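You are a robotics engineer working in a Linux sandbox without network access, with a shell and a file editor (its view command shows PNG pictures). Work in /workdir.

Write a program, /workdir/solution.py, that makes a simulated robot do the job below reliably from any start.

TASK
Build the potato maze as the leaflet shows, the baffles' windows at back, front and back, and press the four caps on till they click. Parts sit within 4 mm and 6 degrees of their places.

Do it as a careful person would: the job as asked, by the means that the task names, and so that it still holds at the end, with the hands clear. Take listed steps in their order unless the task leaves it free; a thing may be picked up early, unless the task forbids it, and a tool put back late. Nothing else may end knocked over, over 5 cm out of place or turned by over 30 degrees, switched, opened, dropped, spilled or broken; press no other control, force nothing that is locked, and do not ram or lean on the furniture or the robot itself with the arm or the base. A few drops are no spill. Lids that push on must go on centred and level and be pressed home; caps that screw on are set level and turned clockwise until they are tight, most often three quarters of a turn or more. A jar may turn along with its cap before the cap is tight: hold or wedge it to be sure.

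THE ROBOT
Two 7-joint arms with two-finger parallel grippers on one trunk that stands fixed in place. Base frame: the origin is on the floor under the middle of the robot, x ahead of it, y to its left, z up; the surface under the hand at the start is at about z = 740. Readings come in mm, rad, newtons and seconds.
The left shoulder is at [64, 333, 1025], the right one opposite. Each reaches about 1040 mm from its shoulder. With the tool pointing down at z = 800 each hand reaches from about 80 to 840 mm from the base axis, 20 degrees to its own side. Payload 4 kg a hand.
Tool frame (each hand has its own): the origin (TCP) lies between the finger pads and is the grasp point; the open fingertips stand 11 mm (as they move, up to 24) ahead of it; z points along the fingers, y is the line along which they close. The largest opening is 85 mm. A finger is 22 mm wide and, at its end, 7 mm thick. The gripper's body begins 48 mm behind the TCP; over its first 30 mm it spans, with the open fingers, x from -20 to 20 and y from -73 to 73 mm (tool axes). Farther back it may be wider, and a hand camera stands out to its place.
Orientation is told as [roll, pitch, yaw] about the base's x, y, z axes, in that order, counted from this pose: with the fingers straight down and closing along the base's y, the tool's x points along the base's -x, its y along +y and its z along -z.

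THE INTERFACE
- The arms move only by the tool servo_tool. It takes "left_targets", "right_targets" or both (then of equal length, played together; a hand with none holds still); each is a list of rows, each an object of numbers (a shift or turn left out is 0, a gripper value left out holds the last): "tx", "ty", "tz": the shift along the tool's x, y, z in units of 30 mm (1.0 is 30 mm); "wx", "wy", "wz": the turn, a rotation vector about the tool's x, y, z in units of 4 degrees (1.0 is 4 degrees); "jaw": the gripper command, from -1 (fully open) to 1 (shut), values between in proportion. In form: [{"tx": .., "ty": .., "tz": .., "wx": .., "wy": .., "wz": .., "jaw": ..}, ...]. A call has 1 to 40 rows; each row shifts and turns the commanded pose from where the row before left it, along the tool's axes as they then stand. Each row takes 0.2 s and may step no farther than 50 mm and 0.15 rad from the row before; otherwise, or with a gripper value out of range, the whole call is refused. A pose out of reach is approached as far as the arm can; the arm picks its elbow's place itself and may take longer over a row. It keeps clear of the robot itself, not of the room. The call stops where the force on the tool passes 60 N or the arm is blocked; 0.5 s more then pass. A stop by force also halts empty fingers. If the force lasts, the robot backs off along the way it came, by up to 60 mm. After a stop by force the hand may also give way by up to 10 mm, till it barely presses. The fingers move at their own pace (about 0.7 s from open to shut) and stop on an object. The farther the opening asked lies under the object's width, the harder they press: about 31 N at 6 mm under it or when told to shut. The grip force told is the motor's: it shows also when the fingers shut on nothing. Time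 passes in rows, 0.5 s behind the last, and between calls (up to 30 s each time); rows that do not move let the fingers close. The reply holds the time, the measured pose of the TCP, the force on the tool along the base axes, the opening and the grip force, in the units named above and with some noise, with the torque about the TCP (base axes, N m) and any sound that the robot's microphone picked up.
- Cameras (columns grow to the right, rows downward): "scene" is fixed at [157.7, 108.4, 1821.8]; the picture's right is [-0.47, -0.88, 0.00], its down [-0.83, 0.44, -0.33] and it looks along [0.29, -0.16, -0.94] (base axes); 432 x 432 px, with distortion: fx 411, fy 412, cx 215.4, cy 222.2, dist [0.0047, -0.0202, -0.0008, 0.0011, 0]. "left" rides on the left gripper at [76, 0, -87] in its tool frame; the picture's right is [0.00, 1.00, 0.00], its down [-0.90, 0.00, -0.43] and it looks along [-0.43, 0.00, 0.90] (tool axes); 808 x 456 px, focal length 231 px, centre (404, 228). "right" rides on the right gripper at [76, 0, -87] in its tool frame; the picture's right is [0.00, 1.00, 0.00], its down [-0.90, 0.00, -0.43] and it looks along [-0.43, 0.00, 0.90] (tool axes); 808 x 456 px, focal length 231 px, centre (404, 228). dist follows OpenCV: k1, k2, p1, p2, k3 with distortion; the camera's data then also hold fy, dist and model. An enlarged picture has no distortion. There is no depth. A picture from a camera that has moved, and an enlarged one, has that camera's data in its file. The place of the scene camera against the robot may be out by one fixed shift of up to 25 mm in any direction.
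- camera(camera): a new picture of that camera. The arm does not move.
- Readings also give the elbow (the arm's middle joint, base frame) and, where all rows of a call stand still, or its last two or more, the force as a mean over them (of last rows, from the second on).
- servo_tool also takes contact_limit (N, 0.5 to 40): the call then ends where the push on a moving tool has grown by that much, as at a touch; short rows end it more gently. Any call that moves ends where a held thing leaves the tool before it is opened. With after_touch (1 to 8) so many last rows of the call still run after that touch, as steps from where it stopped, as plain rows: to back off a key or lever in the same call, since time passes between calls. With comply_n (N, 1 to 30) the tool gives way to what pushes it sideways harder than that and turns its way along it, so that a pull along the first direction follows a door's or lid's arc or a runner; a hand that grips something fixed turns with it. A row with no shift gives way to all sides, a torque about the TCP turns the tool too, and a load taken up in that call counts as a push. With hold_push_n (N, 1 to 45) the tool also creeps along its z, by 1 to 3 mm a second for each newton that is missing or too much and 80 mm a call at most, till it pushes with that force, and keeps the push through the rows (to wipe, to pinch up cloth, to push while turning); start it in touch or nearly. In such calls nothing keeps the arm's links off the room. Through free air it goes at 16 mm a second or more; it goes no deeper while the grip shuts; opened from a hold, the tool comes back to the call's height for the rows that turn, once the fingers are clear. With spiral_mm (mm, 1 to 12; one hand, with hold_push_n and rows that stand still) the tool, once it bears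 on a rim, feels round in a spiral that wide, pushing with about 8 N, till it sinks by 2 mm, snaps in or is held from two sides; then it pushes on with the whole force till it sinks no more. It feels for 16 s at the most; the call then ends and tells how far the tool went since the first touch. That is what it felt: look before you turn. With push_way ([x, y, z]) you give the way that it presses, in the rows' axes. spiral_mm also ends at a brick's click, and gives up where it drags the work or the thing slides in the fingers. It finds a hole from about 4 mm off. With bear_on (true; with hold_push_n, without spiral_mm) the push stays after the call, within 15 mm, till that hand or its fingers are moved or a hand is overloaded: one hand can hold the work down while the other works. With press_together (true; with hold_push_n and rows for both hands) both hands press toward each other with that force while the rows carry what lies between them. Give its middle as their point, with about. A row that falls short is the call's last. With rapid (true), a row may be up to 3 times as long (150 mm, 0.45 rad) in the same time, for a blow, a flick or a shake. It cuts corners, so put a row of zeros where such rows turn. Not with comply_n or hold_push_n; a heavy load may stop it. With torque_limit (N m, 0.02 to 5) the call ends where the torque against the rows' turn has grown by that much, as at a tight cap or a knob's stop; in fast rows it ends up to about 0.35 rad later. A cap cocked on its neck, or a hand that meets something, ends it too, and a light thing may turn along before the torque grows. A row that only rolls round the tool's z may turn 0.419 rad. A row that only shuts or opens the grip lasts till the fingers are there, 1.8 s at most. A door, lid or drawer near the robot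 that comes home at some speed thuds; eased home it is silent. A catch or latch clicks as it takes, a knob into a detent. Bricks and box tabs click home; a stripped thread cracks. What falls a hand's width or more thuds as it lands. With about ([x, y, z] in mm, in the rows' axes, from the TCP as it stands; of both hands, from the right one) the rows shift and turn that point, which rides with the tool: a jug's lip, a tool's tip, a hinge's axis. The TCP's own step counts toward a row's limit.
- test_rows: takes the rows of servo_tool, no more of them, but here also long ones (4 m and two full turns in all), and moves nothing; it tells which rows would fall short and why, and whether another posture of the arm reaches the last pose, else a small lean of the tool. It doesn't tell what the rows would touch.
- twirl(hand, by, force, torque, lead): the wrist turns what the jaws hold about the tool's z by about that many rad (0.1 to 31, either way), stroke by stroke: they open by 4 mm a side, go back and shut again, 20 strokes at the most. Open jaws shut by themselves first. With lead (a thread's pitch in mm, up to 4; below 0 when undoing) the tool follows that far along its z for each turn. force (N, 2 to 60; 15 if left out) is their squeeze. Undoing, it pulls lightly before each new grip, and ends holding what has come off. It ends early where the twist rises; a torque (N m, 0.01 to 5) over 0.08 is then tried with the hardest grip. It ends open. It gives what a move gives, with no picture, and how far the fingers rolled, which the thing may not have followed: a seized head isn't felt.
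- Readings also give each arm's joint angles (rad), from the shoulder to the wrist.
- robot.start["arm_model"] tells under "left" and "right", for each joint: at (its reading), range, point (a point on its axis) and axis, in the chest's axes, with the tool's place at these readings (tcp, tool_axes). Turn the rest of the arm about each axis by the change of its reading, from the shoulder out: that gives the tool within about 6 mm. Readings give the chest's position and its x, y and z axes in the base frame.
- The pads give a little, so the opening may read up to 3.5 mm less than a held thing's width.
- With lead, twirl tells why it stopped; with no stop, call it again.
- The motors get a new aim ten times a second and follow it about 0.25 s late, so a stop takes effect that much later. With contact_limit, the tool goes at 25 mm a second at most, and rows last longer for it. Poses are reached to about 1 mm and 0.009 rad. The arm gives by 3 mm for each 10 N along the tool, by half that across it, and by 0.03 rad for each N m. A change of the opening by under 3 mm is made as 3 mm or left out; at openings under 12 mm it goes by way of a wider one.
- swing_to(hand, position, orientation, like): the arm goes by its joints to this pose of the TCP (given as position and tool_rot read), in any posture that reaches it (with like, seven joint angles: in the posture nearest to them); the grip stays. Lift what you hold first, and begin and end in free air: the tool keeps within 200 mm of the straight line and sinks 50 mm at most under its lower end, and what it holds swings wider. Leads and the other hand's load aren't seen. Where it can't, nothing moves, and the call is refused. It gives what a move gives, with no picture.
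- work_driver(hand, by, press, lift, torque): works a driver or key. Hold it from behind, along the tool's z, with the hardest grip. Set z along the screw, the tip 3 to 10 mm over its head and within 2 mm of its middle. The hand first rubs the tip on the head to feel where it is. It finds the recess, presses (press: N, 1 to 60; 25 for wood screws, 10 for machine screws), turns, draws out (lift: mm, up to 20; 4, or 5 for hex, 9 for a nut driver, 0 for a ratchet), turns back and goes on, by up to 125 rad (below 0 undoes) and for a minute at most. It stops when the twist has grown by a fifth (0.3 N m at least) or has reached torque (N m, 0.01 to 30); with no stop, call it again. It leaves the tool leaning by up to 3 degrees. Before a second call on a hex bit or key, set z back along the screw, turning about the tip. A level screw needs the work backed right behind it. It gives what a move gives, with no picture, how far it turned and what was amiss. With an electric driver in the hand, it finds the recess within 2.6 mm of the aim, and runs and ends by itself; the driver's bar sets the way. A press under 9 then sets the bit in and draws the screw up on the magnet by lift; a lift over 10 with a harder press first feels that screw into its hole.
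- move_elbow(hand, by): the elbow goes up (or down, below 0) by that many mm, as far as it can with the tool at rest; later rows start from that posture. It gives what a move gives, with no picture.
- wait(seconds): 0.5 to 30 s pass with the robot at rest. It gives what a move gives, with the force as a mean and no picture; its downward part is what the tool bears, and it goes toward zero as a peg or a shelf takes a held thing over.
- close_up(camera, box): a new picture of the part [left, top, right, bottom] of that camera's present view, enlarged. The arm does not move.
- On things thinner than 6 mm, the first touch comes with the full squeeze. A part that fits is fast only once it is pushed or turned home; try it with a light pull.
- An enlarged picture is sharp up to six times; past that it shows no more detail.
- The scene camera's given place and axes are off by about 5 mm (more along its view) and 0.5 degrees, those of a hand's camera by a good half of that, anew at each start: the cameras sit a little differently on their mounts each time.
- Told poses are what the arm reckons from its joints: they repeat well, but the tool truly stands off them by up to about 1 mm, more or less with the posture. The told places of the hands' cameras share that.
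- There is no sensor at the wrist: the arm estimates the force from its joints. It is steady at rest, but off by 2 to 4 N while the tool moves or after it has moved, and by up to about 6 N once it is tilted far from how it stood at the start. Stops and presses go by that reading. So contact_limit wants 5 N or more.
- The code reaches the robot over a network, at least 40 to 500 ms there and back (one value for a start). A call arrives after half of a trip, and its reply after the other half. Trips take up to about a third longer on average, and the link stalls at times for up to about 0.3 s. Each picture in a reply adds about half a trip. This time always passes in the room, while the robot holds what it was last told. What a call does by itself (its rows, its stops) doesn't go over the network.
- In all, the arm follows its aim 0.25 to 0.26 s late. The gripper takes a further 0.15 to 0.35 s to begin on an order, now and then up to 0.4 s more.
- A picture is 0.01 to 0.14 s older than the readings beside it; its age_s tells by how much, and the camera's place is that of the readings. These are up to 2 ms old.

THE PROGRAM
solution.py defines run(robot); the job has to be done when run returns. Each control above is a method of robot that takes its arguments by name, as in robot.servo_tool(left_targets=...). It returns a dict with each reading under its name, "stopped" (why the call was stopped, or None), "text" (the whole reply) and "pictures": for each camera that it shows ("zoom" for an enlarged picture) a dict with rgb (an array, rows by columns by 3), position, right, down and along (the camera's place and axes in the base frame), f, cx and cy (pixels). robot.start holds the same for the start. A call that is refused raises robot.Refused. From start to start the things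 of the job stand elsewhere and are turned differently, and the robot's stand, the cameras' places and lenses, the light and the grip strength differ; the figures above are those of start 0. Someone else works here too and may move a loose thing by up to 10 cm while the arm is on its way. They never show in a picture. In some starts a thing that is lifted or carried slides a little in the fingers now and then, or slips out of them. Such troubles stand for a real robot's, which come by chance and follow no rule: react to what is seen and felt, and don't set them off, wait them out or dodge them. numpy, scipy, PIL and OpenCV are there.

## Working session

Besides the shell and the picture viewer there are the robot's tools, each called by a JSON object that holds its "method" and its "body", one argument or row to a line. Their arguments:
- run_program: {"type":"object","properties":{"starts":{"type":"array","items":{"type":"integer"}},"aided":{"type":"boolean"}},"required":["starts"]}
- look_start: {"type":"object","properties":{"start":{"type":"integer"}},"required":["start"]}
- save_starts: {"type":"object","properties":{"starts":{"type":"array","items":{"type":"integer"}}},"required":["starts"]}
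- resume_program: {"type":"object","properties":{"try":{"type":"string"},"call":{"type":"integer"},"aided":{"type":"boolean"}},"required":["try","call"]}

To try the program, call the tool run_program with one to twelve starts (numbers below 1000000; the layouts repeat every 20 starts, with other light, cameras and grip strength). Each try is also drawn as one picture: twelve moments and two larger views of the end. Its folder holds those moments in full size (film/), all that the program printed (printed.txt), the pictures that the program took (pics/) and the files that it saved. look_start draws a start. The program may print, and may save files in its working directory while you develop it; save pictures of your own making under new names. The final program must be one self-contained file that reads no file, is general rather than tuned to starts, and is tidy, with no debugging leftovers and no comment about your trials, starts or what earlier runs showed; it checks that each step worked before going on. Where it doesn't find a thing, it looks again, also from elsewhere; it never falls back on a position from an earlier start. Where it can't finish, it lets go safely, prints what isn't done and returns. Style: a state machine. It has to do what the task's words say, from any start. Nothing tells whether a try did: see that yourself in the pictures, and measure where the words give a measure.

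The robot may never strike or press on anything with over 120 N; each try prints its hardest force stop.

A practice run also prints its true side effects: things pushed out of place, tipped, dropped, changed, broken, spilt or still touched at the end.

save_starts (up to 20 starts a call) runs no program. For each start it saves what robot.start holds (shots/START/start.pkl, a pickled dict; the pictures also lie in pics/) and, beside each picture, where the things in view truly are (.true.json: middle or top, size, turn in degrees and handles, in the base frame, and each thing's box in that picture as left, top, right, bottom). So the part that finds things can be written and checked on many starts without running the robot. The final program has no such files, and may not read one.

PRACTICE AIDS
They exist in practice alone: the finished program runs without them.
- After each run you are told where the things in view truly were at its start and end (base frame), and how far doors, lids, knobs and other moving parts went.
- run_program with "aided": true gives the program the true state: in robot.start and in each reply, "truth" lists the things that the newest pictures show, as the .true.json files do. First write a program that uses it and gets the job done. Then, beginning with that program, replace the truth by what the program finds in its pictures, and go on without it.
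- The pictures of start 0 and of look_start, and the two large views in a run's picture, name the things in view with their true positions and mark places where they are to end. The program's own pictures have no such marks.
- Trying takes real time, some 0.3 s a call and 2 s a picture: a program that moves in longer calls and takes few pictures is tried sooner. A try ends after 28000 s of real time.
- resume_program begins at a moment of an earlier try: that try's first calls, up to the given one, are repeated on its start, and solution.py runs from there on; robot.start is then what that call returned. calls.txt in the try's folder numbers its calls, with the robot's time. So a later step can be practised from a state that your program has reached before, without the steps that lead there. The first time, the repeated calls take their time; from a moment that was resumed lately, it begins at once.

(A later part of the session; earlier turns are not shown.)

```bash
cd /workdir && cat src/d_vision.py src/e_hand.py
```

```text
# ---------------------------------------------------------------- pictures

class Picture:
    """A hand camera's picture, with the fingers that stand in it."""

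    def __init__(self, data, hand):
        self.hand = hand
        self.focal, self.centre = data["f"], np.array([data["cx"], data["cy"]])
        axes = np.array([data["right"], data["down"], data["along"]]).T
        self.told = Frame(data["position"], Rotation.from_matrix(axes).as_matrix())
        self.log = np.log(cv2.GaussianBlur(np.asarray(data["rgb"], np.float32), (0, 0), 0.9) + 12.0)
        self.gripper = Thing("gripper", gripper_shape(hand.width), hand.pose)

    @property
    def camera(self):
        return self.told.nudged(self.hand.mount)

    def carried_along(self):
        """The picture as if taken where the hand is now, which holds true for what is in the hand."""
        picture = copy.copy(self)
        picture.told = self.hand.pose @ self.gripper.pose.inverse() @ self.told
        picture.gripper = Thing("gripper", self.gripper.shape, self.hand.pose)
        return picture

    def project(self, points):
        seen = self.camera.local(points)
        return self.centre + self.focal * seen[..., :2] / np.maximum(seen[..., 2:], 1.0)

    def shows(self, pixels, margin=3.0):
        return np.all((pixels > margin) & (pixels < np.array(self.log.shape[1::-1]) - margin), axis=-1)

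    def sample(self, pixels):
        spots = (pixels - 0.5).astype(np.float32)
        return cv2.remap(self.log, spots[..., 0], spots[..., 1], cv2.INTER_LINEAR, borderMode=cv2.BORDER_REPLICATE)

    def visible(self, points, others):
        seen = self.shows(self.project(points))
        for other in [self.gripper, *others]:
            seen &= ~other.hides(points, self.camera.place)
        return seen

    def colours(self, points):
        return self.sample(self.project(points)[None])[0]

    def edge_peaks(self, pixels, normals, spans, count=5):
        """The strongest edges within each point's span (px): their offsets and their clearness (0 to 1)."""
        span = np.ceil(spans.max())
        steps = np.arange(-span - 1, span + 1.01, 0.5)
        rays = pixels[:, None] + steps[None, :, None] * normals[:, None]
        along = normals[:, None, ::-1] * [1, -1]
        profile = np.mean([self.sample(rays + k * along) for k in range(-2, 3)], 0)
        slope = np.linalg.norm(profile[:, 2:] - profile[:, :-2], axis=2) / np.sqrt(3)
        before, middle, after = slope[:, :-2], slope[:, 1:-1], slope[:, 2:]
        strength = middle * ((middle >= before) & (middle > after) & (abs(steps[2:-2]) <= spans[:, None]))
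        offsets = steps[2:-2] + 0.25 * (before - after) / np.minimum(before - 2 * middle + after, -1e-6)
        best = np.argsort(-strength, 1)[:, :count]
        offsets, strength = np.take_along_axis(offsets, best, 1), np.take_along_axis(strength, best, 1)
        floor = np.maximum(0.025, 0.15 * strength[:, :1])
        return np.clip(offsets, -span, span), strength ** 3 / (strength ** 3 + floor ** 3)

    def plan_view(self, centre, z, half, step):
        """On a level square around the centre: the edges' directions (doubled angles, as complex numbers),
        the same counted from the direction that upright edges take there, and the colours."""
        line = np.arange(-2 * half, 2 * half + 1) * step / 2
        points = np.stack(np.meshgrid(centre[0] + line, centre[1] + line, [z], indexing="ij"), -1)[:, :, 0]
        pixels = self.project(points)
        view = cv2.GaussianBlur(self.sample(pixels), (0, 0), 0.7)
        slope = np.gradient(view, axis=0) + 1j * np.gradient(view, axis=1)
        field = (slope ** 2).mean(2) / ((abs(slope) ** 2).mean(2) + 0.03 ** 2) * self.shows(pixels)
        field = (cv2.GaussianBlur(field.real, (0, 0), 1.3) + 1j * cv2.GaussianBlur(field.imag, (0, 0), 1.3))[::2, ::2]
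        outward = (points[::2, ::2] - self.camera.place) @ [1, -1j, 0]
        upright = field * outward ** 2 / (abs(outward) ** 2 + 30 ** 2)
        return field.astype(np.complex64), upright.real, np.where(self.shows(pixels)[..., None], view, 0)[::2, ::2]


def colour_match(colours, colour):
    return np.exp(-((-np.diff(colours) - colour) ** 2).sum(-1) / (2 * 0.17 ** 2))


def best_change(offsets, clearness, slopes, blur, reach, start):
    """The change, in standard deviations, that lays the most outline points on edges. Many starts
    climb while the edges are sharpened from the reach down to their own blur; the best one remains.
    Points count for more where few others tell the same, as at the ends of a long thing."""
    changes = start[None]
    if reach.max() > 1.5:
        changes = np.vstack([changes, np.random.default_rng(0).normal(size=(255, len(start)))])
    leverage = (slopes * np.linalg.solve(slopes.T @ slopes + np.eye(len(start)), slopes.T).T).sum(1)
    trust = min(0.1, 15.0 / len(slopes)) * np.clip(leverage / leverage.mean(), 0.5, 8.0)
    for width in [*np.geomspace(reach / 4, 0.2, 6), 0, 0]:
        sigma = np.hypot(blur, width)
        misses = offsets - ((changes - start) @ slopes.T)[..., None]
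        likeness = clearness * np.exp(-0.5 * (misses / sigma[:, None]) ** 2)
        score = likeness.max(2) @ trust - 0.1 * (changes ** 2).sum(1)
        keep = np.argsort(-score)[:max(1, len(changes) // 2)]
        changes, likeness, misses = changes[keep], likeness[keep] * (trust / sigma ** 2)[:, None], misses[keep]
        curvature = (likeness.sum(2)[:, None] * slopes.T) @ slopes + np.eye(len(start))
        pull = (likeness * misses).sum(2) @ slopes - changes
        changes = changes + np.linalg.solve(curvature, pull[..., None])[..., 0]
    return changes[0]


def fit(thing, pictures, spread, others=(), pivot=None):
    """Moves the thing until its outline lies on the pictures' edges, and returns the share that does.
    The spread tells how far it may shift along and turn about the pivot's axes; six more numbers
    let the camera's mount change too."""
    pivot, hand = pivot or thing.pose, pictures[0].hand
    held, mount = pivot.inverse() @ thing.pose, hand.mount
    scale = np.diag(np.r_[spread, np.zeros(12 - len(spread))])[np.flatnonzero(spread)]
    change = np.zeros(len(scale))
    members = [other for other in others if other.holder is thing and other.shape in (POST, LID)]

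    def apply(values):
        thing.pose, hand.mount = pivot.nudged((values @ scale)[:6]) @ held, mount + (values @ scale)[6:]

    def measure(picture, leeway):
        edges = thing.outline(picture.camera.place, [picture.gripper, *others], members)
        edges = edges[picture.shows(picture.project(thing.pose.at(edges[:, :3])))]
        if not len(edges):
            return None
        points = thing.pose.at(edges[:, :3])
        pixels, size = picture.project(points), picture.camera.local(points)[:, 2:] / picture.focal
        normals = (picture.project(thing.pose.at(edges[:, :3] + 0.1 * edges[:, 3:])) - pixels)[:, ::-1] * [-1, 1]
        normals /= np.linalg.norm(normals, axis=1, keepdims=True) + 1e-9
        slopes = []
        for step in 0.01 * np.eye(len(change)):
            apply(change + step)
            slopes.append(((picture.project(thing.pose.at(edges[:, :3])) - pixels) * normals).sum(1) / 0.01)
        apply(change)
        slopes = np.transpose(slopes) * size
        reach = 1 + leeway * np.linalg.norm(slopes, axis=1)
        offsets, clearness = picture.edge_peaks(pixels, normals, np.clip(reach / size[:, 0], 3, 120))
        return offsets * size, clearness, slopes, np.hypot(0.15, 0.5 * size[:, 0]), reach

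    for leeway in (2.5, 0.0, 0.0):
        found = [rows for rows in (measure(picture, leeway) for picture in pictures) if rows]
        if sum(len(rows[0]) for rows in found) < 12:
            apply(0 * change)
            return 0.0
        offsets, clearness, slopes, blur, reach = map(np.concatenate, zip(*found))
        step = best_change(offsets, clearness, slopes, blur, reach, change) - change
        change += step
        apply(change)
    misses = offsets - (slopes @ step)[:, None]
    return float((clearness * (abs(misses) < 0.25 + 1.5 * blur[:, None])).max(1).mean())


def search(things, picture, centre, radius, yaws, count=3):
    """The poses within the radius where the first thing, with the others that it bears, best matches the picture."""
    lead, step = things[0], 3.0 if radius > 100 and len(yaws) > 1 else 2.0
    edges, spots = lead.outline(lead.pose.at(1e5 * UP), things, things[1:]), []
    for thing in things:
        frame = lead.pose.inverse() @ thing.pose
        spots += [(frame.at(spot), thing.shape.colour) for spot in thing.shape.spots]
    edges = edges[(abs(edges[:, 5]) < 0.5) | ((edges[:, 2] > 10) & (np.round(edges[:, 2] / 4) % 6 == 0))]
    edges = edges[::1 + len(edges) // 160]
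    cells = int(radius / step)
    margin = int(np.hypot(edges[:, 0], edges[:, 1]).max() / step) + 2
    views, matches, best = {}, {}, []

    def window(image, point):
        x, y = margin + np.round(point[:2] / step).astype(int)
        return image[x:x + 2 * cells + 1, y:y + 2 * cells + 1]

    def view(point):
        z = 4 * round(point[2] / 4)
        if z not in views:
            views[z] = picture.plan_view(centre, lead.pose.place[2] + z, cells + margin, step)
        return views[z]

    def match(point, colour):
        key = (round(point[2] / 4), *colour)
        if key not in matches:
            matches[key] = colour_match(view(point)[2], colour)
        return matches[key]

    def agreement(row):
        if abs(row[5]) > 0.5:
            return -window(view(row)[1], row)
        return -(window(view(row)[0], row) * complex(row[3], -row[4]) ** 2).real

    for yaw in yaws:
        turned = (edges.reshape(-1, 3) @ turn(yaw).T).reshape(-1, 6)
        score = sum(map(agreement, turned)) / len(edges)
        if spots:
            score *= 0.2 + sum(window(match(spot, colour), turn(yaw) @ spot) for spot, colour in spots) / len(spots)
        for _ in range(count):
            x, y = np.unravel_index(np.argmax(score), score.shape)
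            place = [centre[0] + (x - cells) * step, centre[1] + (y - cells) * step, lead.pose.place[2]]
            best.append((float(score[x, y]), Frame(place, yaw)))
            score[max(0, x - 5):x + 6, max(0, y - 5):y + 6] = -1
    poses = []
    for score, pose in sorted(best, key=lambda item: -item[0]):
        if len(poses) < count and not any(flat_distance(pose.place, other.place) < 12
                                          and abs(wrap(pose.yaw - other.yaw)) < 0.2 for _, other in poses):
            poses.append((score, pose))
    return poses


# ---------------------------------------------------------------- the hands

class Setback(Exception):
    """Something did not work as it should."""


class Link:
    """The robot, with its newest readings and the clicks that it has heard."""

    def __init__(self, robot):
        self.robot, self.readings, self.clicks = robot, dict(robot.start), 0

    def call(self, tool, **arguments):
        try:
            reply = getattr(self.robot, tool)(**arguments)
        except self.robot.Refused as refusal:
            raise Setback(f"the robot refused a call: {refusal}") from refusal
        self.readings.update(reply)
        heard = " ".join(line for line in reply["text"].splitlines() if "heard" in line)
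        self.clicks += "snap" in heard or "click" in heard
        return reply


class Hand:
    """One arm with its gripper and its camera."""

    def __init__(self, link, side):
        self.link, self.side = link, side
        self.shoulder, self.outward = SHOULDERS[side], 1 if side == "left" else -1
        self.mount = np.zeros(6)
        self.forget_aim()

    def reading(self, name):
        return np.array(self.link.readings[f"{self.side}_{name}"], float)

    @property
    def pose(self):
        axes = Rotation.from_euler("xyz", self.reading("tool_rot")).as_matrix()
        return Frame(self.reading("position"), axes @ np.diag([-1.0, 1.0, -1.0]))

    @property
    def width(self):
        return float(self.reading("gripper_width"))

    @property
    def force(self):
        return float(np.linalg.norm(self.reading("contact_force")))

    def arm(self, pose):
        """From the shoulder to the wrist."""
        return pose.at([0.0, 0.0, -WRIST_TO_TCP]) - self.shoulder

    def spare_reach(self, pose):
        return ARM_LENGTH - np.linalg.norm(self.arm(pose))

    def twist(self, pose):
        """The wrist's turn at a pose: 0 with the camera away from the shoulder. It cannot pass half a turn."""
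        return wrap(pose.yaw - heading(self.arm(pose)))

    def within_reach(self, pose):
        """The pose, drawn towards the shoulder or away from it as far as the arm needs."""
        arm = self.arm(pose)
        distance = np.hypot(arm[0], arm[1])
        wanted = np.clip(distance, 280.0, np.sqrt((ARM_LENGTH - 30) ** 2 - arm[2] ** 2))
        return pose.shifted(arm * [1, 1, 0] * (wanted / distance - 1))

    def path(self, stops, speed):
        """Poses 0.2 s apart that lead through the stops, easing in and out of each leg."""
        poses, start = [], self.aim
        joint = -self.outward * self.reading("joint angles")[6]
        yaw = heading(self.arm(start)) + joint + wrap(self.twist(start) - joint)
        for stop, pace in zip(stops, np.broadcast_to(speed, len(stops))):
            end_yaw = heading(self.arm(stop)) + self.twist(stop)
            lean = rotation_vector((turn(end_yaw - yaw) @ start.axes).T @ stop.axes)
            length = max(np.linalg.norm(stop.place - start.place) / (0.2 * pace),
                         np.hypot(end_yaw - yaw, 1.5 * np.linalg.norm(lean)) / 0.13)
            weights = np.ones(max(1, int(np.ceil(length))))
            if length > 2 and pace > 30:
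                weights = np.r_[0.4, 0.7, weights[2:], 0.7, 0.4]
            for share in np.cumsum(weights) / weights.sum():
                axes = turn(share * (end_yaw - yaw)) @ start.axes @ spin(share * lean)
                poses.append(Frame(start.place + share * (stop.place - start.place), axes))
            start, yaw = stop, end_yaw
        return poses

    def forget_aim(self):
        self.aim, self.doubt = self.pose, np.diag([4.0] * 3 + [1e-4] * 3)

    def review_aim(self, shift):
        """Rows add up on the robot's commanded pose, which is not told: a Kalman filter keeps track of it."""
        lever = np.eye(6)
        lever[:3, 3:] = np.cross(shift, np.eye(3))
        doubt = lever @ self.doubt @ lever.T + np.diag([0.005] * 3 + [1e-8] * 3)
        error = np.r_[self.pose.place - self.aim.place, rotation_vector(self.pose.axes @ self.aim.axes.T)]
        spread = doubt + np.diag([0.16] * 3 + [6e-6, 6e-6, 1.2e-5])
        if error @ np.linalg.solve(spread, error) > 50:
            self.forget_aim()
            return
        gain = doubt @ np.linalg.inv(spread)
        change = gain @ error
        self.aim = Frame(self.aim.place + change[:3], spin(change[3:]) @ self.aim.axes)
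        self.doubt = doubt - gain @ doubt

    def servo(self, rows, **options):
        return self.link.call("servo_tool", **{f"{self.side}_targets": rows}, **options)["stopped"]

    def move(self, stops, speed, opening=None, **options):
        """Moves through the stops. Returns why the arm stopped early, or None."""
        poses, origin = self.path(stops, speed), self.aim
        for first in range(0, len(poses), 40):
            rows = []
            for pose in poses[first:first + 40]:
                step = self.aim.inverse() @ pose
                values = np.r_[step.place / 30.0, rotation_vector(step.axes) / np.radians(4)]
                rows.append(dict(zip(("tx", "ty", "tz", "wx", "wy", "wz"), values.tolist())))
                self.aim = pose
            if opening is not None:
                rows[0]["jaw"] = 1 - opening / 42.5
            stopped = self.servo(rows, **options)
            if stopped:
                self.stop_on(poses, "row's line" in stopped)
                return stopped
        if self.force < 8:
            self.review_aim(self.aim.place - origin.place)
        return None

    def stop_on(self, poses, on_line):
        """After a touch the commanded pose lies on its way down, as low as the tool got."""
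        if on_line and flat_distance(self.pose.place, poses[-1].place) < 4:
            self.aim = poses[-1].raised(self.pose.place[2] - poses[-1].place[2])
            self.doubt = self.doubt + np.diag([0.1, 0.1, 4.0, 0, 0, 0])
        else:
            self.forget_aim()

    def miss(self, goal):
        gap = self.pose.inverse() @ goal
        return np.linalg.norm(gap.place) + 150 * np.linalg.norm(rotation_vector(gap.axes))

    def go(self, *stops, speed=200.0, **options):
        """Moves through the stops and makes sure that the hand has got there."""
        stopped = self.move(stops, speed, **options)
        for _ in range(2):
            if not stopped and self.miss(stops[-1]) > 4 and self.force < 8:
                stopped = self.move(stops[-1:], 80.0, **options)
        if stopped or self.miss(stops[-1]) > 10:
            raise Setback(f"the {self.side} hand did not get where it should: {stopped or 'it fell short'}")

    def travel(self, goal, height, opening=None):
        """Goes up to the height, across to above the goal and, minding any touch, down to it."""
        above = goal.raised(max(0.0, height - goal.place[2]))
        rise = [self.aim.raised(height - self.aim.place[2])] if self.aim.place[2] < height - 1 else []
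        if rise and opening is not None:
            self.go(*rise)
            rise = []
        self.go(*rise, above, opening=opening)
        if goal.place[2] < height - 1:
            self.go(goal, contact_limit=9)

    def jaws(self, opening):
        self.servo([{"jaw": 1 - opening / 42.5}])

    def look(self, points=None, margin=6.0):
        """A picture, enlarged as far as it still shows the points."""
        if points is not None:
            seen = (self.pose @ Frame(CAMERA_PLACE, CAMERA_AXES)).nudged(self.mount).local(points)
            pixels = np.clip(CAMERA_SIZE / 2 + CAMERA_FOCAL * seen[:, :2] / np.maximum(seen[:, 2:], 1.0), 0, CAMERA_SIZE)
            low, high = pixels.min(0) - margin, pixels.max(0) + margin
            share = max(1 / 6, ((high - low) / CAMERA_SIZE).max())
            if share < 0.9:
                half = share * CAMERA_SIZE / 2
                middle = np.clip((low + high) / 2, half, CAMERA_SIZE - half)
                frame = np.round(np.r_[middle - half, middle + half]).astype(int).tolist()
                return Picture(self.link.call("close_up", camera=self.side, box=frame)["pictures"]["zoom"], self)
        return Picture(self.link.call("camera", camera=self.side)["pictures"][self.side], self)
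```

```bash
cd /workdir && cat src/f_bench.py
```

```text
# ---------------------------------------------------------------- what is where

# How far a thing may be from where it is thought to be: mm along and rad about its own axes.
ROUGHLY = np.array([3.0, 3.0, 3.0, 0.005, 0.005, 0.025])
STANDING = np.array([1.5, 1.5, 0.3, 0.0, 0.0, 0.012])
IN_SLOT = np.array([0.7, 0.4, 0.3, 0.04, 0.002, 0.005])
IN_SOCKET = np.array([0.3, 0.3, 0.3, 0.012, 0.012, 0.012])
MOUNTING = np.array([3.0, 3.0, 3.0, 0.006, 0.006, 0.006])
SEARCHED = np.array([5.0, 3.0, 0.3, 0.0, 0.0, 0.025])
POOR_FIT, FAIR_FIT, GOOD_FIT = 0.3, 0.5, 0.75
LEAST_SCORE = {BASE: 0.22, RACK: 0.22, STAND: 0.15, LID: 0.3, POT: 0.33, POTATO: 0.48, CAP: 0.42}


class Bench:
    """The things on the table, and the hands that look at them."""

    def __init__(self, link):
        self.hands = [Hand(link, "left"), Hand(link, "right")]
        self.base, self.rack, self.stand = Thing("base", BASE), Thing("rack", RACK), Thing("post stand", STAND)
        self.pot, self.potato, self.lid = Thing("pot", POT), Thing("potato", POTATO), Thing("lid", LID)
        self.caps = [Thing(f"cap {k + 1}", CAP) for k in range(4)]
        self.posts = [Thing(f"post {k + 1}", POST, Frame([(k - 1.5) * STAND_PITCH, 0, -STAND_HOLE_DEPTH]), self.stand)
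                      for k in range(4)]
        names = ("window wall", "baffle 1", "baffle 2", "baffle 3", "short wall", "clear pane", "long wall")
        self.panels = [Thing(name, shape, Frame([0, (k - 3) * RACK_PITCH, -RACK_SLOT_DEPTH]), self.rack)
                       for k, (name, shape) in enumerate(zip(names, RACK_ORDER))]
        self.kit = [self.base, self.rack, self.stand, self.lid, self.pot, self.potato, *self.caps, *self.posts, *self.panels]
        self.calibrated = set()

    @property
    def things(self):
        """Those whose places are known."""
        return [thing for thing in self.kit if (thing.holder.offset if thing.holder in self.kit else thing.offset)]

    def fit(self, thing, pictures, spread, pivot=None):
        spread = spread * np.r_[np.ones(5), bool(thing.shape.symmetry), np.ones(len(spread) - 6)]
        return fit(thing, pictures, spread, self.things, pivot)

    def confirm(self, thing, pictures, spread, least=FAIR_FIT):
        """Refines the thing's pose if the pictures show it about there."""
        before = thing.offset
        if self.fit(thing, pictures, spread) >= least:
            return True
        thing.offset = before
        return False

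    def recognise(self, thing, picture, centre, radius):
        """Looks for a thing that stands by itself: where it was, else anywhere within the radius."""
        before, shape = thing.offset, thing.shape
        level = TABLE + {BASE: BASE_HEIGHT, RACK: RACK_HEIGHT, STAND: STAND_HEIGHT}.get(shape, TRAY_FLOOR)
        spread = STANDING if picture.hand in self.calibrated else ROUGHLY
        thing.offset = Frame([*centre[:2], level], before.yaw if before else 0.0)
        support = self.fit(thing, [picture], spread) if before else 0.0
        if support >= GOOD_FIT:
            return True
        best, best_pose = max(support, FAIR_FIT), thing.pose if support > FAIR_FIT else None
        yaws = np.radians(np.arange(0, 360 / shape.symmetry, 3)) if shape.symmetry else [0.0]
        group = [thing] + [other for other in self.kit if other.holder is thing]
        others = [other for other in self.things if other not in group and other.holder not in self.hands]
        for score, pose in search(group, picture, centre, radius, yaws, 6):
            if score > LEAST_SCORE[shape] and all(other.distance(pose.at([[0, 0, 1]]))[0] > 4 for other in others):
                thing.offset = pose
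                support = self.fit(thing, [picture], np.maximum(spread, SEARCHED if shape.symmetry else STANDING))
                if support + 0.5 * (score - 1.5 * LEAST_SCORE[shape]) > best:
                    best, best_pose = support + 0.5 * (score - 1.5 * LEAST_SCORE[shape]), thing.pose
        thing.offset = Frame([*best_pose.place[:2], level], best_pose.yaw) if best_pose else before
        return best_pose is not None

    def review(self, picture, things):
        """Looks in a wide picture for those of the things that may show well in it. Returns what it has found."""
        found, eye = [], picture.camera.place
        for thing in things:
            if thing.offset is None:
                centre, radius = eye + picture.camera.axes[:, 2] * 100, 350
            elif thing.holder is None and flat_distance(thing.pose.place, eye) < 300:
                centre, radius = thing.pose.place, 130
                others = [other for other in self.things if thing not in (other, other.holder)]
                if picture.visible(thing.pose.at(thing.shape.spots), others).mean() < 0.3:
                    continue
            else:
                continue
            if self.recognise(thing, picture, centre, radius):
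                found.append(thing)
        return found

    def take_turn(self, hand):
        """Gets the other hand out of this one's way."""
        for other in self.hands:
            if other is not hand:
                self.park(other)

    def park(self, hand):
        """Draws the hand back towards its shoulder, and no farther out than a little past the kit."""
        edge = max([0.0] + [(hand.outward * thing.corners[:, 1]).max() for thing in self.things if thing.holder is None])
        aside = np.clip(edge + 130 - abs(hand.shoulder[1]), 0, 220)
        rest = tool_pose(hand.shoulder + [np.sqrt(310 ** 2 - aside ** 2), hand.outward * aside, 0], 0.0)
        if np.linalg.norm(hand.pose.place - rest.place) > 50:
            hand.travel(rest, self.safe_height(hand))

    def safe_height(self, hand):
        """Where the TCP must be for the fingers, and what they hold, to pass over everything."""
        held = [thing.pose.place[2] for thing in self.things if thing.holder is hand]
        return FREE_AIR + max([26.0] + [hand.pose.place[2] - foot for foot in held])

    def find(self, thing, hand=None, near=None):
        """Looks for a thing from above, from one place after another."""
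        near = thing if thing.offset else near
        if near:
            spots = [near.pose.place[:2] + shift for shift in ([-50, 0], [-130, 60], [30, -50], [-150, -50])]
        else:
            spots = [(480, y) for y in (60, -260, 380, -100, -400, 540)]
        for spot, twist in zip(spots, (1.4, -1.4) * 3):
            looker = hand or min(self.hands, key=lambda each: flat_distance(each.shoulder, spot))
            yaw = heading(spot - looker.shoulder[:2]) + twist * looker.outward
            self.take_turn(looker)
            looker.travel(looker.within_reach(tool_pose([*spot, TABLE + 260], yaw).moved(x=-70)), self.safe_height(looker))
            picture = looker.look()
            if self.review(picture, [thing]):
                return picture
        raise Setback(f"the {thing.name} is nowhere to be seen")

    def calibrate(self, hand, thing):
        """Finds how the hand's camera sits on its mount, from four views of a flat thing."""
        self.take_turn(hand)
        bearing, pictures = heading(thing.pose.place - hand.shoulder), []
        side = np.sign(hand.twist(hand.pose))
        for twist, height, back, aside in ((2.0, 200, 50, 40), (0.9, 260, 50, -70), (-0.3, 185, 60, 0), (-1.4, 220, 50, 70)):
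            pose = tool_pose([*thing.pose.place[:2], TABLE + height], bearing + side * twist).moved(-back, aside)
            hand.travel(hand.within_reach(pose), self.safe_height(hand))
            pictures.append(hand.look(thing.corners, margin=12))
        self.fit(thing, pictures, np.r_[3.0, 3.0, 0.0, 0.0, 0.0, 0.02, MOUNTING])
        if self.fit(thing, pictures, np.r_[1.0, 1.0, 0.0, 0.0, 0.0, 0.005, MOUNTING / 3]) < GOOD_FIT:
            hand.mount = np.zeros(6)
            self.find(thing, hand)
            raise Setback(f"the {hand.side} camera's views of the {thing.name} do not agree")
        self.calibrated.add(hand)

    def view(self, hand, pose, points, least_shift=0.0):
        """Moves to the spot around the pose that shows the points best, and takes a picture of them."""
        def worth(tool):
            camera = tool @ Frame(CAMERA_PLACE, CAMERA_AXES)
            seen = camera.local(points)
            shown = np.all(abs(seen[:, :2]) < 0.46 * CAMERA_SIZE / CAMERA_FOCAL * seen[:, 2:], axis=1)
            for thing in [Thing("gripper", gripper, Frame([0, 0, 0]), hand), *self.things]:
                posed = Thing(thing.name, thing.shape, tool @ thing.offset) if thing.holder is hand else thing
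                shown &= ~posed.hides(points, camera.place)
            return np.mean(shown / np.linalg.norm(seen, axis=1)) * (1 - flat_distance(tool.place, pose.place) / 700)

        gripper = gripper_shape(hand.width)
        shifts = [turn(pose.yaw + k * np.pi / 4) @ [length, 0, 0]
                  for length in (0, 35, 70, 130) if length >= least_shift for k in range(8 if length else 1)]
        hand.travel(max((hand.within_reach(pose.shifted(shift)) for shift in shifts), key=worth), self.safe_height(hand))
        return hand.look(np.vstack([points + [x, y, 0] for x in (-25, 25) for y in (-25, 25)]))

    def clearance(self, skins, part):
        """For each set of points, its distance from all but the part."""
        near = [thing for thing in self.things if thing is not part and thing.distance(skins[0, :1])[0] < 200]
        return np.min([np.full(len(skins), 99.0)] + [thing.distance(skins).min(1) for thing in near], axis=0)
```

```bash
cd /workdir && cat src/g_build.py
```

```text
# ---------------------------------------------------------------- the job

class Grip:
    """How a kind of part is held: the heights above its foot of the pads' contact and of the fingertips,
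    its width, the openings for taking it and for letting it go, and where along it the fingers may lie."""

    def __init__(self, contact, lowest, width, opening, release, spots=(0.0,)):
        self.contact, self.lowest, self.width, self.opening, self.release = contact, lowest, width, opening, release
        self.spots = spots

    def tools(self, yaws, lean):
        """The tool's possible poses in the part's frame."""
        overlap = (self.contact - self.lowest - 11 * np.sin(lean)) / np.cos(lean)
        return [tool_pose([x, 0, self.contact], yaw, lean).moved(z=overlap - finger_reach(self.width))
                for x in self.spots for yaw in yaws]


SHORT_GRIP, LONG_GRIP = Grip(76, 61, 4, 22, 14), Grip(76, 61, 4, 22, 14, spots=(-2.5, 2.5))
GRIPS = {POT: Grip(34, 24, 53, 72, 68), POTATO: Grip(25, 16, 37, 56, 50), BAFFLE: Grip(87, 72, 4, 22, 14),
         POST: Grip(94, 78, 20, 38, 30), LID: Grip(17, 7, 23, 42, 38), CAP: Grip(11, 3.5, 20, 36, 30),
         WINDOW_WALL: SHORT_GRIP, SHORT_WALL: SHORT_GRIP, LONG_WALL: LONG_GRIP, PANE: LONG_GRIP}


FEELERS = 1.2 * np.array([(0, 0, 0), (0, 1, 0), (0, -1, 0), (1, 0, 0), (-1, 0, 0)])


class Step:
    """One part, its seat in the maze's frame, how deep it is led into it, and the posts that lead it."""

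    def __init__(self, part, place, yaw, depth, guides=()):
        self.part, self.seat, self.depth, self.guides = part, Frame(place, np.radians(yaw)), depth, guides
        self.grip, self.home = GRIPS[part.shape], (part.holder, part.offset)


def leaflet(bench):
    """The steps in the leaflet's order. A baffle's own x points to its window."""
    window, *baffles, short, pane, long = bench.panels
    posts, post_top = bench.posts, POST_HEIGHT - SOCKET_DEPTH
    return [Step(bench.pot, [RECESS_X, 0, -RECESS_DEPTH], 0, RECESS_DEPTH),
            Step(bench.potato, [RECESS_X, 0, SOIL_HEIGHT - RECESS_DEPTH], 0, POT_HEIGHT - SOIL_HEIGHT),
            *(Step(baffle, [x, 0, -SLOT_DEPTH], yaw, SLOT_DEPTH) for baffle, x, yaw in zip(baffles, SLOTS, (90, -90, 90))),
            *(Step(post, [x, y, -SOCKET_DEPTH], 0, SOCKET_DEPTH) for post, (x, y) in zip(posts, CORNERS)),
            Step(window, [105, 0, 0], 90, post_top, posts[1:3]),
            Step(short, [-105, 0, 0], 90, post_top, posts[::3]),
            Step(long, [0, 50, 0], 0, post_top, posts[:2]),
            Step(pane, [0, -50, 0], 0, post_top, posts[2:]),
            Step(bench.lid, [0, 0, post_top], 0, PIN_HEIGHT, posts),
            *(Step(cap, [x, y, post_top + LID_THICKNESS + 1], 0, PIN_HEIGHT - LID_THICKNESS - 1, [post])
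              for cap, post, (x, y) in zip(bench.caps, posts, CORNERS))]


def turns(symmetry):
    return np.linspace(0, 2 * np.pi, symmetry or 24, endpoint=False)


def window_points(side):
    return np.array([(side * x, y, z) for x in range(7, 38, 3) for y in (-2.1, 2.1) for z in (85, 81)], float)


class Builder:
    """A state machine: each state is a method that returns the next state."""

    def __init__(self, robot):
        self.link = Link(robot)
        self.bench = Bench(self.link)
        self.steps, self.unpressed = leaflet(self.bench), []
        self.hand, self.grasp, self.setbacks, self.clicks = self.bench.hands[0], None, 0, 0

    def run(self):
        state = self.survey
        while state:
            try:
                state = state()
            except Setback as setback:
                print(f"Setback: {setback}.")
                self.setbacks += 1
                state = None if state == self.give_up else self.recover if self.setbacks < 7 else self.give_up
        for step in self.steps:
            print(f"Not done: the {step.part.name} is not in its place.")
        for cap in self.unpressed:
            print(f"Not done: {cap.name} has not clicked.")
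        if not self.steps and not self.unpressed:
            print("The potato maze is built.")

    # ---- helpers

    @property
    def step(self):
        return self.steps[0]

    def holding(self):
        return bool(self.steps) and self.step.part.holder is self.hand and self.hand.width > self.step.grip.width / 2

    def check_hold(self):
        if not self.holding():
            raise Setback(f"the {self.step.part.name} is not in the fingers")

    def rise(self):
        height = self.bench.safe_height(self.hand) - self.hand.aim.place[2]
        if height > 0:
            self.hand.go(self.hand.aim.raised(min(height, 22)), self.hand.aim.raised(height), speed=(50, 150))

    def strain(self, hand, tools, opening, lift):
        """How awkward each tool pose is: for the arm's reach, for the wrist and for the room around the fingers."""
        skin = gripper_skin(opening)
        skins = np.array([np.vstack([tool.at(skin), tool.raised(22).at(skin)]) for tool in tools])
        room = self.bench.clearance(skins, self.step.part)
        cost = 0.5 * np.maximum(0, 15 - room) + 6 * np.maximum(0, 6 - room) + 200 * (room < 0.5)
        for k, tool in enumerate(tools):
            spare, twist, arm = hand.spare_reach(tool.raised(lift)), abs(hand.twist(tool)), hand.arm(tool)
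            cost[k] += 3 * max(0, 35 - spare) + 1000 * max(0, 8 - spare) + 0.5 * max(0, 280 - np.hypot(*arm[:2]))
            cost[k] += 2 * twist ** 2 + 1000 * (twist > WIDEST_TWIST - 1.2 * tool.lean)
        return cost

    def best_seating(self, hand, grasp, seat):
        """The least awkward of the tool poses that put the part into the seat, and its strain."""
        shape = self.step.part.shape
        tools = [seat.moved(yaw=yaw) @ grasp for yaw in turns(1 if shape is BAFFLE else shape.symmetry)]
        cost = self.strain(hand, tools, self.step.grip.release, FREE_AIR - seat.place[2])
        inward = self.bench.base.pose.place - seat.place
        cost += [-0.05 * inward @ turn(tool.yaw)[:, 0] for tool in tools]
        return tools[np.argmin(cost)], cost.min()

    def plan_grasp(self, hands):
        """Chooses the hand, and the tool's pose in the part's frame, that suit both taking and seating it."""
        part, grip, options = self.step.part, self.step.grip, []
        start, seat = part.pose.upright(), self.bench.base.pose @ self.step.seat
        for hand in hands:
            for lean in np.radians([0, 12, 22, 32, 40]):
                grasps = grip.tools(turns(part.shape.symmetry * (2 if part.shape is LID else 1)), lean)
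                costs = self.strain(hand, [start @ grasp for grasp in grasps], grip.opening, FREE_AIR - start.place[2])
                for k in np.argsort(costs)[:4 if part.shape.symmetry else 1]:
                    cost = costs[k] + self.best_seating(hand, grasps[k], seat)[1]
                    options.append((cost + 130 * lean + flat_distance(hand.shoulder, start.place) / 15, hand, grasps[k]))
        _, self.hand, self.grasp = min(options, key=lambda option: option[0])

    def locate_part(self, picture):
        bench, part = self.bench, self.step.part
        lead = part.holder or part
        if not bench.recognise(lead, picture, lead.pose.place, 130):
            return False
        return part is lead or bench.confirm(part, [picture], self.play(part), self.least_fit(part))

    @staticmethod
    def play(part):
        return IN_SOCKET if part.shape is POST else IN_SLOT if part.shape in RACK_ORDER else STANDING

    @staticmethod
    def least_fit(part):
        return {PANE: 0.2, POTATO: 0.35}.get(part.shape, FAIR_FIT)

    def window_side(self, baffle, picture):
        """1 if the baffle's window is where its pose says, -1 if at its other end."""
        light = []
        for side in (1, -1):
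            points = baffle.pose.at(window_points(side))
            points = points[picture.visible(points, self.bench.things)]
            if len(points) < 6:
                raise Setback(f"the window of {baffle.name} is hidden")
            light.append(picture.colours(points).mean())
        if abs(light[0] - light[1]) < 0.2:
            raise Setback(f"the window of {baffle.name} cannot be made out")
        return np.sign(light[0] - light[1])

    def measure_hold(self, lifted=True):
        """Finds how the part lies in the fingers, which hold it true across but let it slide along the pads."""
        hand, part = self.hand, self.step.part
        picture, before = hand.look(part.corners), part.offset
        swivel = 0.02 if part.shape is LID else 0.004
        pivot = Frame(part.pose.at([0, 0, self.step.grip.contact]), hand.pose.yaw)
        along, down = (0.5 + 4 * np.sin(hand.pose.lean), 4.0) if lifted else (1.5, 0.3)
        support = self.bench.fit(part, [picture], np.array([along, 0.5, down, 0.004, 0.006, swivel]), pivot)
        if support < GOOD_FIT and lifted:
            near, part.offset = part.offset, before
            if self.bench.fit(part, [picture], np.array([4.0, 0.5, 8.0, 0.004, 0.07, 3 * swivel]), pivot) < support + 0.1:
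                part.offset = near
        return picture

    def top_points(self, things):
        return np.vstack([thing.pose.at(rectangle(0, 0, *(0.9 * (thing.shape.high - thing.shape.low)[:2]),
                                                  thing.shape.high[2] + 0.1, 6.0)[:, :3]) for thing in things])

    def seat(self):
        """The part's seat, moved to where the tops of its posts really are."""
        base, step = self.bench.base, self.step
        if not step.guides:
            return base.pose @ step.seat
        height = step.seat.place[2] + step.depth + SOCKET_DEPTH
        tops = np.array([complex(*post.offset.at([0, 0, height])[:2]) for post in step.guides])
        places = np.array([complex(*CORNERS[self.bench.posts.index(post)]) for post in step.guides])
        yaw = np.angle(np.vdot(places - places.mean(), tops - tops.mean()))
        shift = tops.mean() - places.mean()
        return base.pose @ Frame(step.seat.place + [shift.real, shift.imag, 0], step.seat.yaw + yaw)

    # ---- states

    def survey(self):
        bench = self.bench
        large = [bench.base, bench.rack, bench.lid]
        for hand in bench.hands if not bench.things else ():
            picture = Picture(self.link.readings["pictures"][hand.side], hand)
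            bench.review(picture, [thing for thing in large if thing.offset is None])
        for thing in large:
            if thing.offset is None:
                bench.find(thing)
        return self.calibrate

    def calibrate(self):
        for hand, thing in zip(self.bench.hands, (self.bench.base, self.bench.lid)):
            if hand not in self.bench.calibrated:
                self.hand = hand
                self.bench.calibrate(hand, thing)
        return self.take_stock

    def take_stock(self):
        bench = self.bench
        while missing := [thing for thing in bench.kit if thing.offset is None]:
            bench.review(bench.find(missing[0], near=bench.lid), missing[1:])
        return self.choose

    def choose(self):
        self.setbacks = 0
        return self.approach if self.steps else self.press if self.unpressed else self.clear_away

    def approach(self):
        bench, part = self.bench, self.step.part
        self.plan_grasp(bench.hands)
        hand = self.hand
        bench.take_turn(hand)
        above = part.pose.upright() @ self.grasp
        above = above.raised(bench.safe_height(hand) - above.place[2])
        aside = turn(part.pose.yaw)[:, 1] * (60 if part.shape in RACK_ORDER else 0)
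        hand.travel(hand.within_reach(above.shifted(-aside)), bench.safe_height(hand), self.step.grip.opening)
        self.first_look = hand.look(np.vstack([(part.holder or part).corners, part.corners]), margin=25)
        before = part.pose
        if not self.locate_part(self.first_look):
            raise Setback(f"the {part.name} is not where it was")
        if part.shape is BAFFLE and self.window_side(part, self.first_look) < 0:
            part.pose = part.pose.moved(yaw=np.pi)
        if flat_distance(before.place, part.pose.place) > 12:
            bench.review(hand.look(), bench.kit)
            return self.approach
        return self.take

    def take(self):
        hand, part, grip = self.hand, self.step.part, self.step.grip
        self.plan_grasp([hand])
        hover = part.shape.high[2] - grip.lowest + 10
        hand.travel((part.pose.upright() @ self.grasp).raised(hover), self.bench.safe_height(hand))
        picture = hand.look(part.corners, margin=15)
        if not self.bench.confirm(part, [picture], self.play(part), self.least_fit(part)):
            raise Setback(f"the {part.name} has gone from under the hand")
        self.bench.confirm(part, [self.first_look, picture], self.play(part), self.least_fit(part))
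        tool = part.pose.upright() @ self.grasp
        hand.go(tool.raised(hover - 6), tool, contact_limit=9)
        hand.jaws(0)
        if abs(hand.width - grip.width) > 3:
            raise Setback(f"the fingers have not closed on the {part.name}")
        self.step.home = part.holder, part.offset
        part.holder, part.offset = hand, Frame(hand.pose.local(part.pose.place) * [1, 0, 1], self.grasp.axes.T)
        self.measure_hold(lifted=False)
        self.rise()
        self.check_hold()
        return self.align

    def align(self):
        bench, hand, step = self.bench, self.hand, self.step
        tool, _ = self.best_seating(hand, step.part.offset.inverse(), self.seat())
        if step.guides:
            points = self.top_points(step.guides)
        else:
            points = bench.base.pose.at(BASE.edges[::4, :3]) + 0.1 * UP
        before = bench.base.pose
        picture = bench.view(hand, tool.raised(bench.safe_height(hand) - tool.place[2]), points)
        self.check_hold()
        if not bench.recognise(bench.base, picture, before.place, 130):
            bench.find(bench.base, hand)
            raise Setback("the maze was not where it had been")
        if np.linalg.norm(bench.base.pose.at(BASE.corners) - before.at(BASE.corners), axis=1).max() > 15:
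            return self.align
        for post in step.guides:
            bench.confirm(post, [picture], IN_SOCKET)
        return self.insert

    def insert(self):
        bench, hand, step = self.bench, self.hand, self.step
        tool, _ = self.best_seating(hand, step.part.offset.inverse(), self.seat())
        hand.travel(tool.raised(step.depth + 12), bench.safe_height(hand))
        self.check_hold()
        picture = self.measure_hold()
        before = bench.base.offset
        support = bench.fit(bench.base, [picture], STANDING / 3)
        if support < GOOD_FIT or step.guides:
            bench.base.offset = before
        if 0 < support < POOR_FIT:
            raise Setback("the maze is no longer under the hand")
        tool, _ = self.best_seating(hand, step.part.offset.inverse(), self.seat())
        for shift in FEELERS:
            aim = tool.shifted(self.seat().axes @ shift)
            hand.go(aim.raised(step.depth + 3), contact_limit=8)
            aim = aim.shifted(0.7 * (hand.aim.place - hand.pose.place) * [1, 1, 0])
            hand.move([aim.raised(max(step.depth - 5, 4)), aim.raised(3), aim.raised(-4)], (8, 25, 10), contact_limit=7)
            if 2.5 < hand.pose.place[2] - tool.place[2] < step.depth - 6:
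                hand.move([aim.raised(-5)], 15, contact_limit=10)
            self.check_hold()
            height = hand.pose.place[2] - tool.place[2]
            if height < min(step.depth / 2, 12):
                return self.let_go
            hand.move([aim.raised(step.depth + 3)], 40)
            if not step.depth - 6 < height < step.depth + 3:
                break
        raise Setback(f"the {step.part.name} has not gone into its seat")

    def let_go(self):
        bench, hand, step = self.bench, self.hand, self.step
        part, seat = step.part, self.seat()
        if flat_distance(hand.pose.place, hand.aim.place) > 0.5:
            hand.move([hand.aim.shifted((hand.pose.place - hand.aim.place) * [1, 1, 0])], 20)
        hand.jaws(step.grip.release)
        part.pass_to(bench.base)
        part.pose = Frame(seat.place, seat.yaw + (part.pose.yaw - seat.yaw) * (part.shape.symmetry == 0))
        self.rise()
        return self.inspect

    def inspect(self):
        bench, hand, part = self.bench, self.hand, self.step.part
        points = self.top_points([part])
        if part.shape is BAFFLE:
            points = part.pose.at(np.vstack([window_points(1), window_points(-1)])[::2] * [1, 1, 0.9])
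        picture = bench.view(hand, hand.aim, points)
        bench.confirm(bench.base, [picture], STANDING / 2, GOOD_FIT)
        if not bench.confirm(part, [picture], self.play(part), 0.7 * self.least_fit(part)):
            raise Setback(f"the {part.name} is not to be seen in its seat")
        if part.shape is CAP:
            self.unpressed.append(part)
        self.steps.pop(0)
        return self.choose

    def press(self):
        bench, cap = self.bench, self.unpressed[0]
        self.hand = hand = min(bench.hands, key=lambda each: flat_distance(each.shoulder, cap.pose.place))
        bench.take_turn(hand)
        bearing = heading(cap.pose.place - hand.shoulder)
        yaw = bearing + np.clip(wrap(heading(bench.base.pose.place - cap.pose.place) - bearing), -2.0, 2.0)
        hand.jaws(0)
        picture = bench.view(hand, tool_pose([*cap.pose.place[:2], bench.safe_height(hand) + 20], yaw), self.top_points([cap]))
        if not bench.confirm(cap, [picture], STANDING):
            bench.find(bench.base, hand)
            raise Setback(f"{cap.name} is not where it was put")
        tool, clicks = tool_pose(cap.pose.at([0, 0, CAP_HEIGHT + finger_reach(0)]), yaw), self.link.clicks
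        hand.travel(tool.raised(6), bench.safe_height(hand))
        idle = hand.reading("contact_force")
        for depth in range(2, 21, 2):
            stopped = hand.servo([{"tz": (8 if depth == 2 else 2) / 60}] * 2 + [{"tz": 0.0}] * 2)
            if stopped or self.link.clicks > clicks or np.linalg.norm(hand.reading("contact_force") - idle) > 49:
                break
        hand.aim = tool.raised(-depth)
        self.rise()
        if self.link.clicks == clicks:
            raise Setback(f"{cap.name} has not clicked")
        self.unpressed.pop(0)
        return self.choose

    def clear_away(self):
        for hand in self.bench.hands:
            self.bench.park(hand)

    def recover(self):
        bench, hand = self.bench, self.hand
        if self.holding():
            self.rise()
            return self.align
        part = self.step.part if self.steps else None
        if part and part.holder is hand:
            part.holder, part.offset = self.step.home
        elif part and hand.width < self.step.grip.release - 4:
            hand.jaws(self.step.grip.opening)
        self.rise()
        if len(bench.calibrated) < 2 or len(bench.things) < len(bench.kit):
            return self.survey
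        if not part:
            return self.press if self.unpressed else self.clear_away
        if part.holder is bench.base:
            return self.inspect
        bench.find(part.holder or part)
        return self.approach

    def give_up(self):
        if self.holding():
            self.rise()
            holder, offset = self.step.home
            tool = (holder.pose @ offset if holder else offset) @ self.step.part.offset.inverse()
            self.hand.travel(tool.raised(25), self.bench.safe_height(self.hand))
            self.hand.move([tool.raised(-5)], 12, contact_limit=7)
            self.hand.jaws(self.step.grip.release)
            self.step.part.pass_to(None)
        self.rise()
        return self.clear_away()


def run(robot):
    Builder(robot).run()
```

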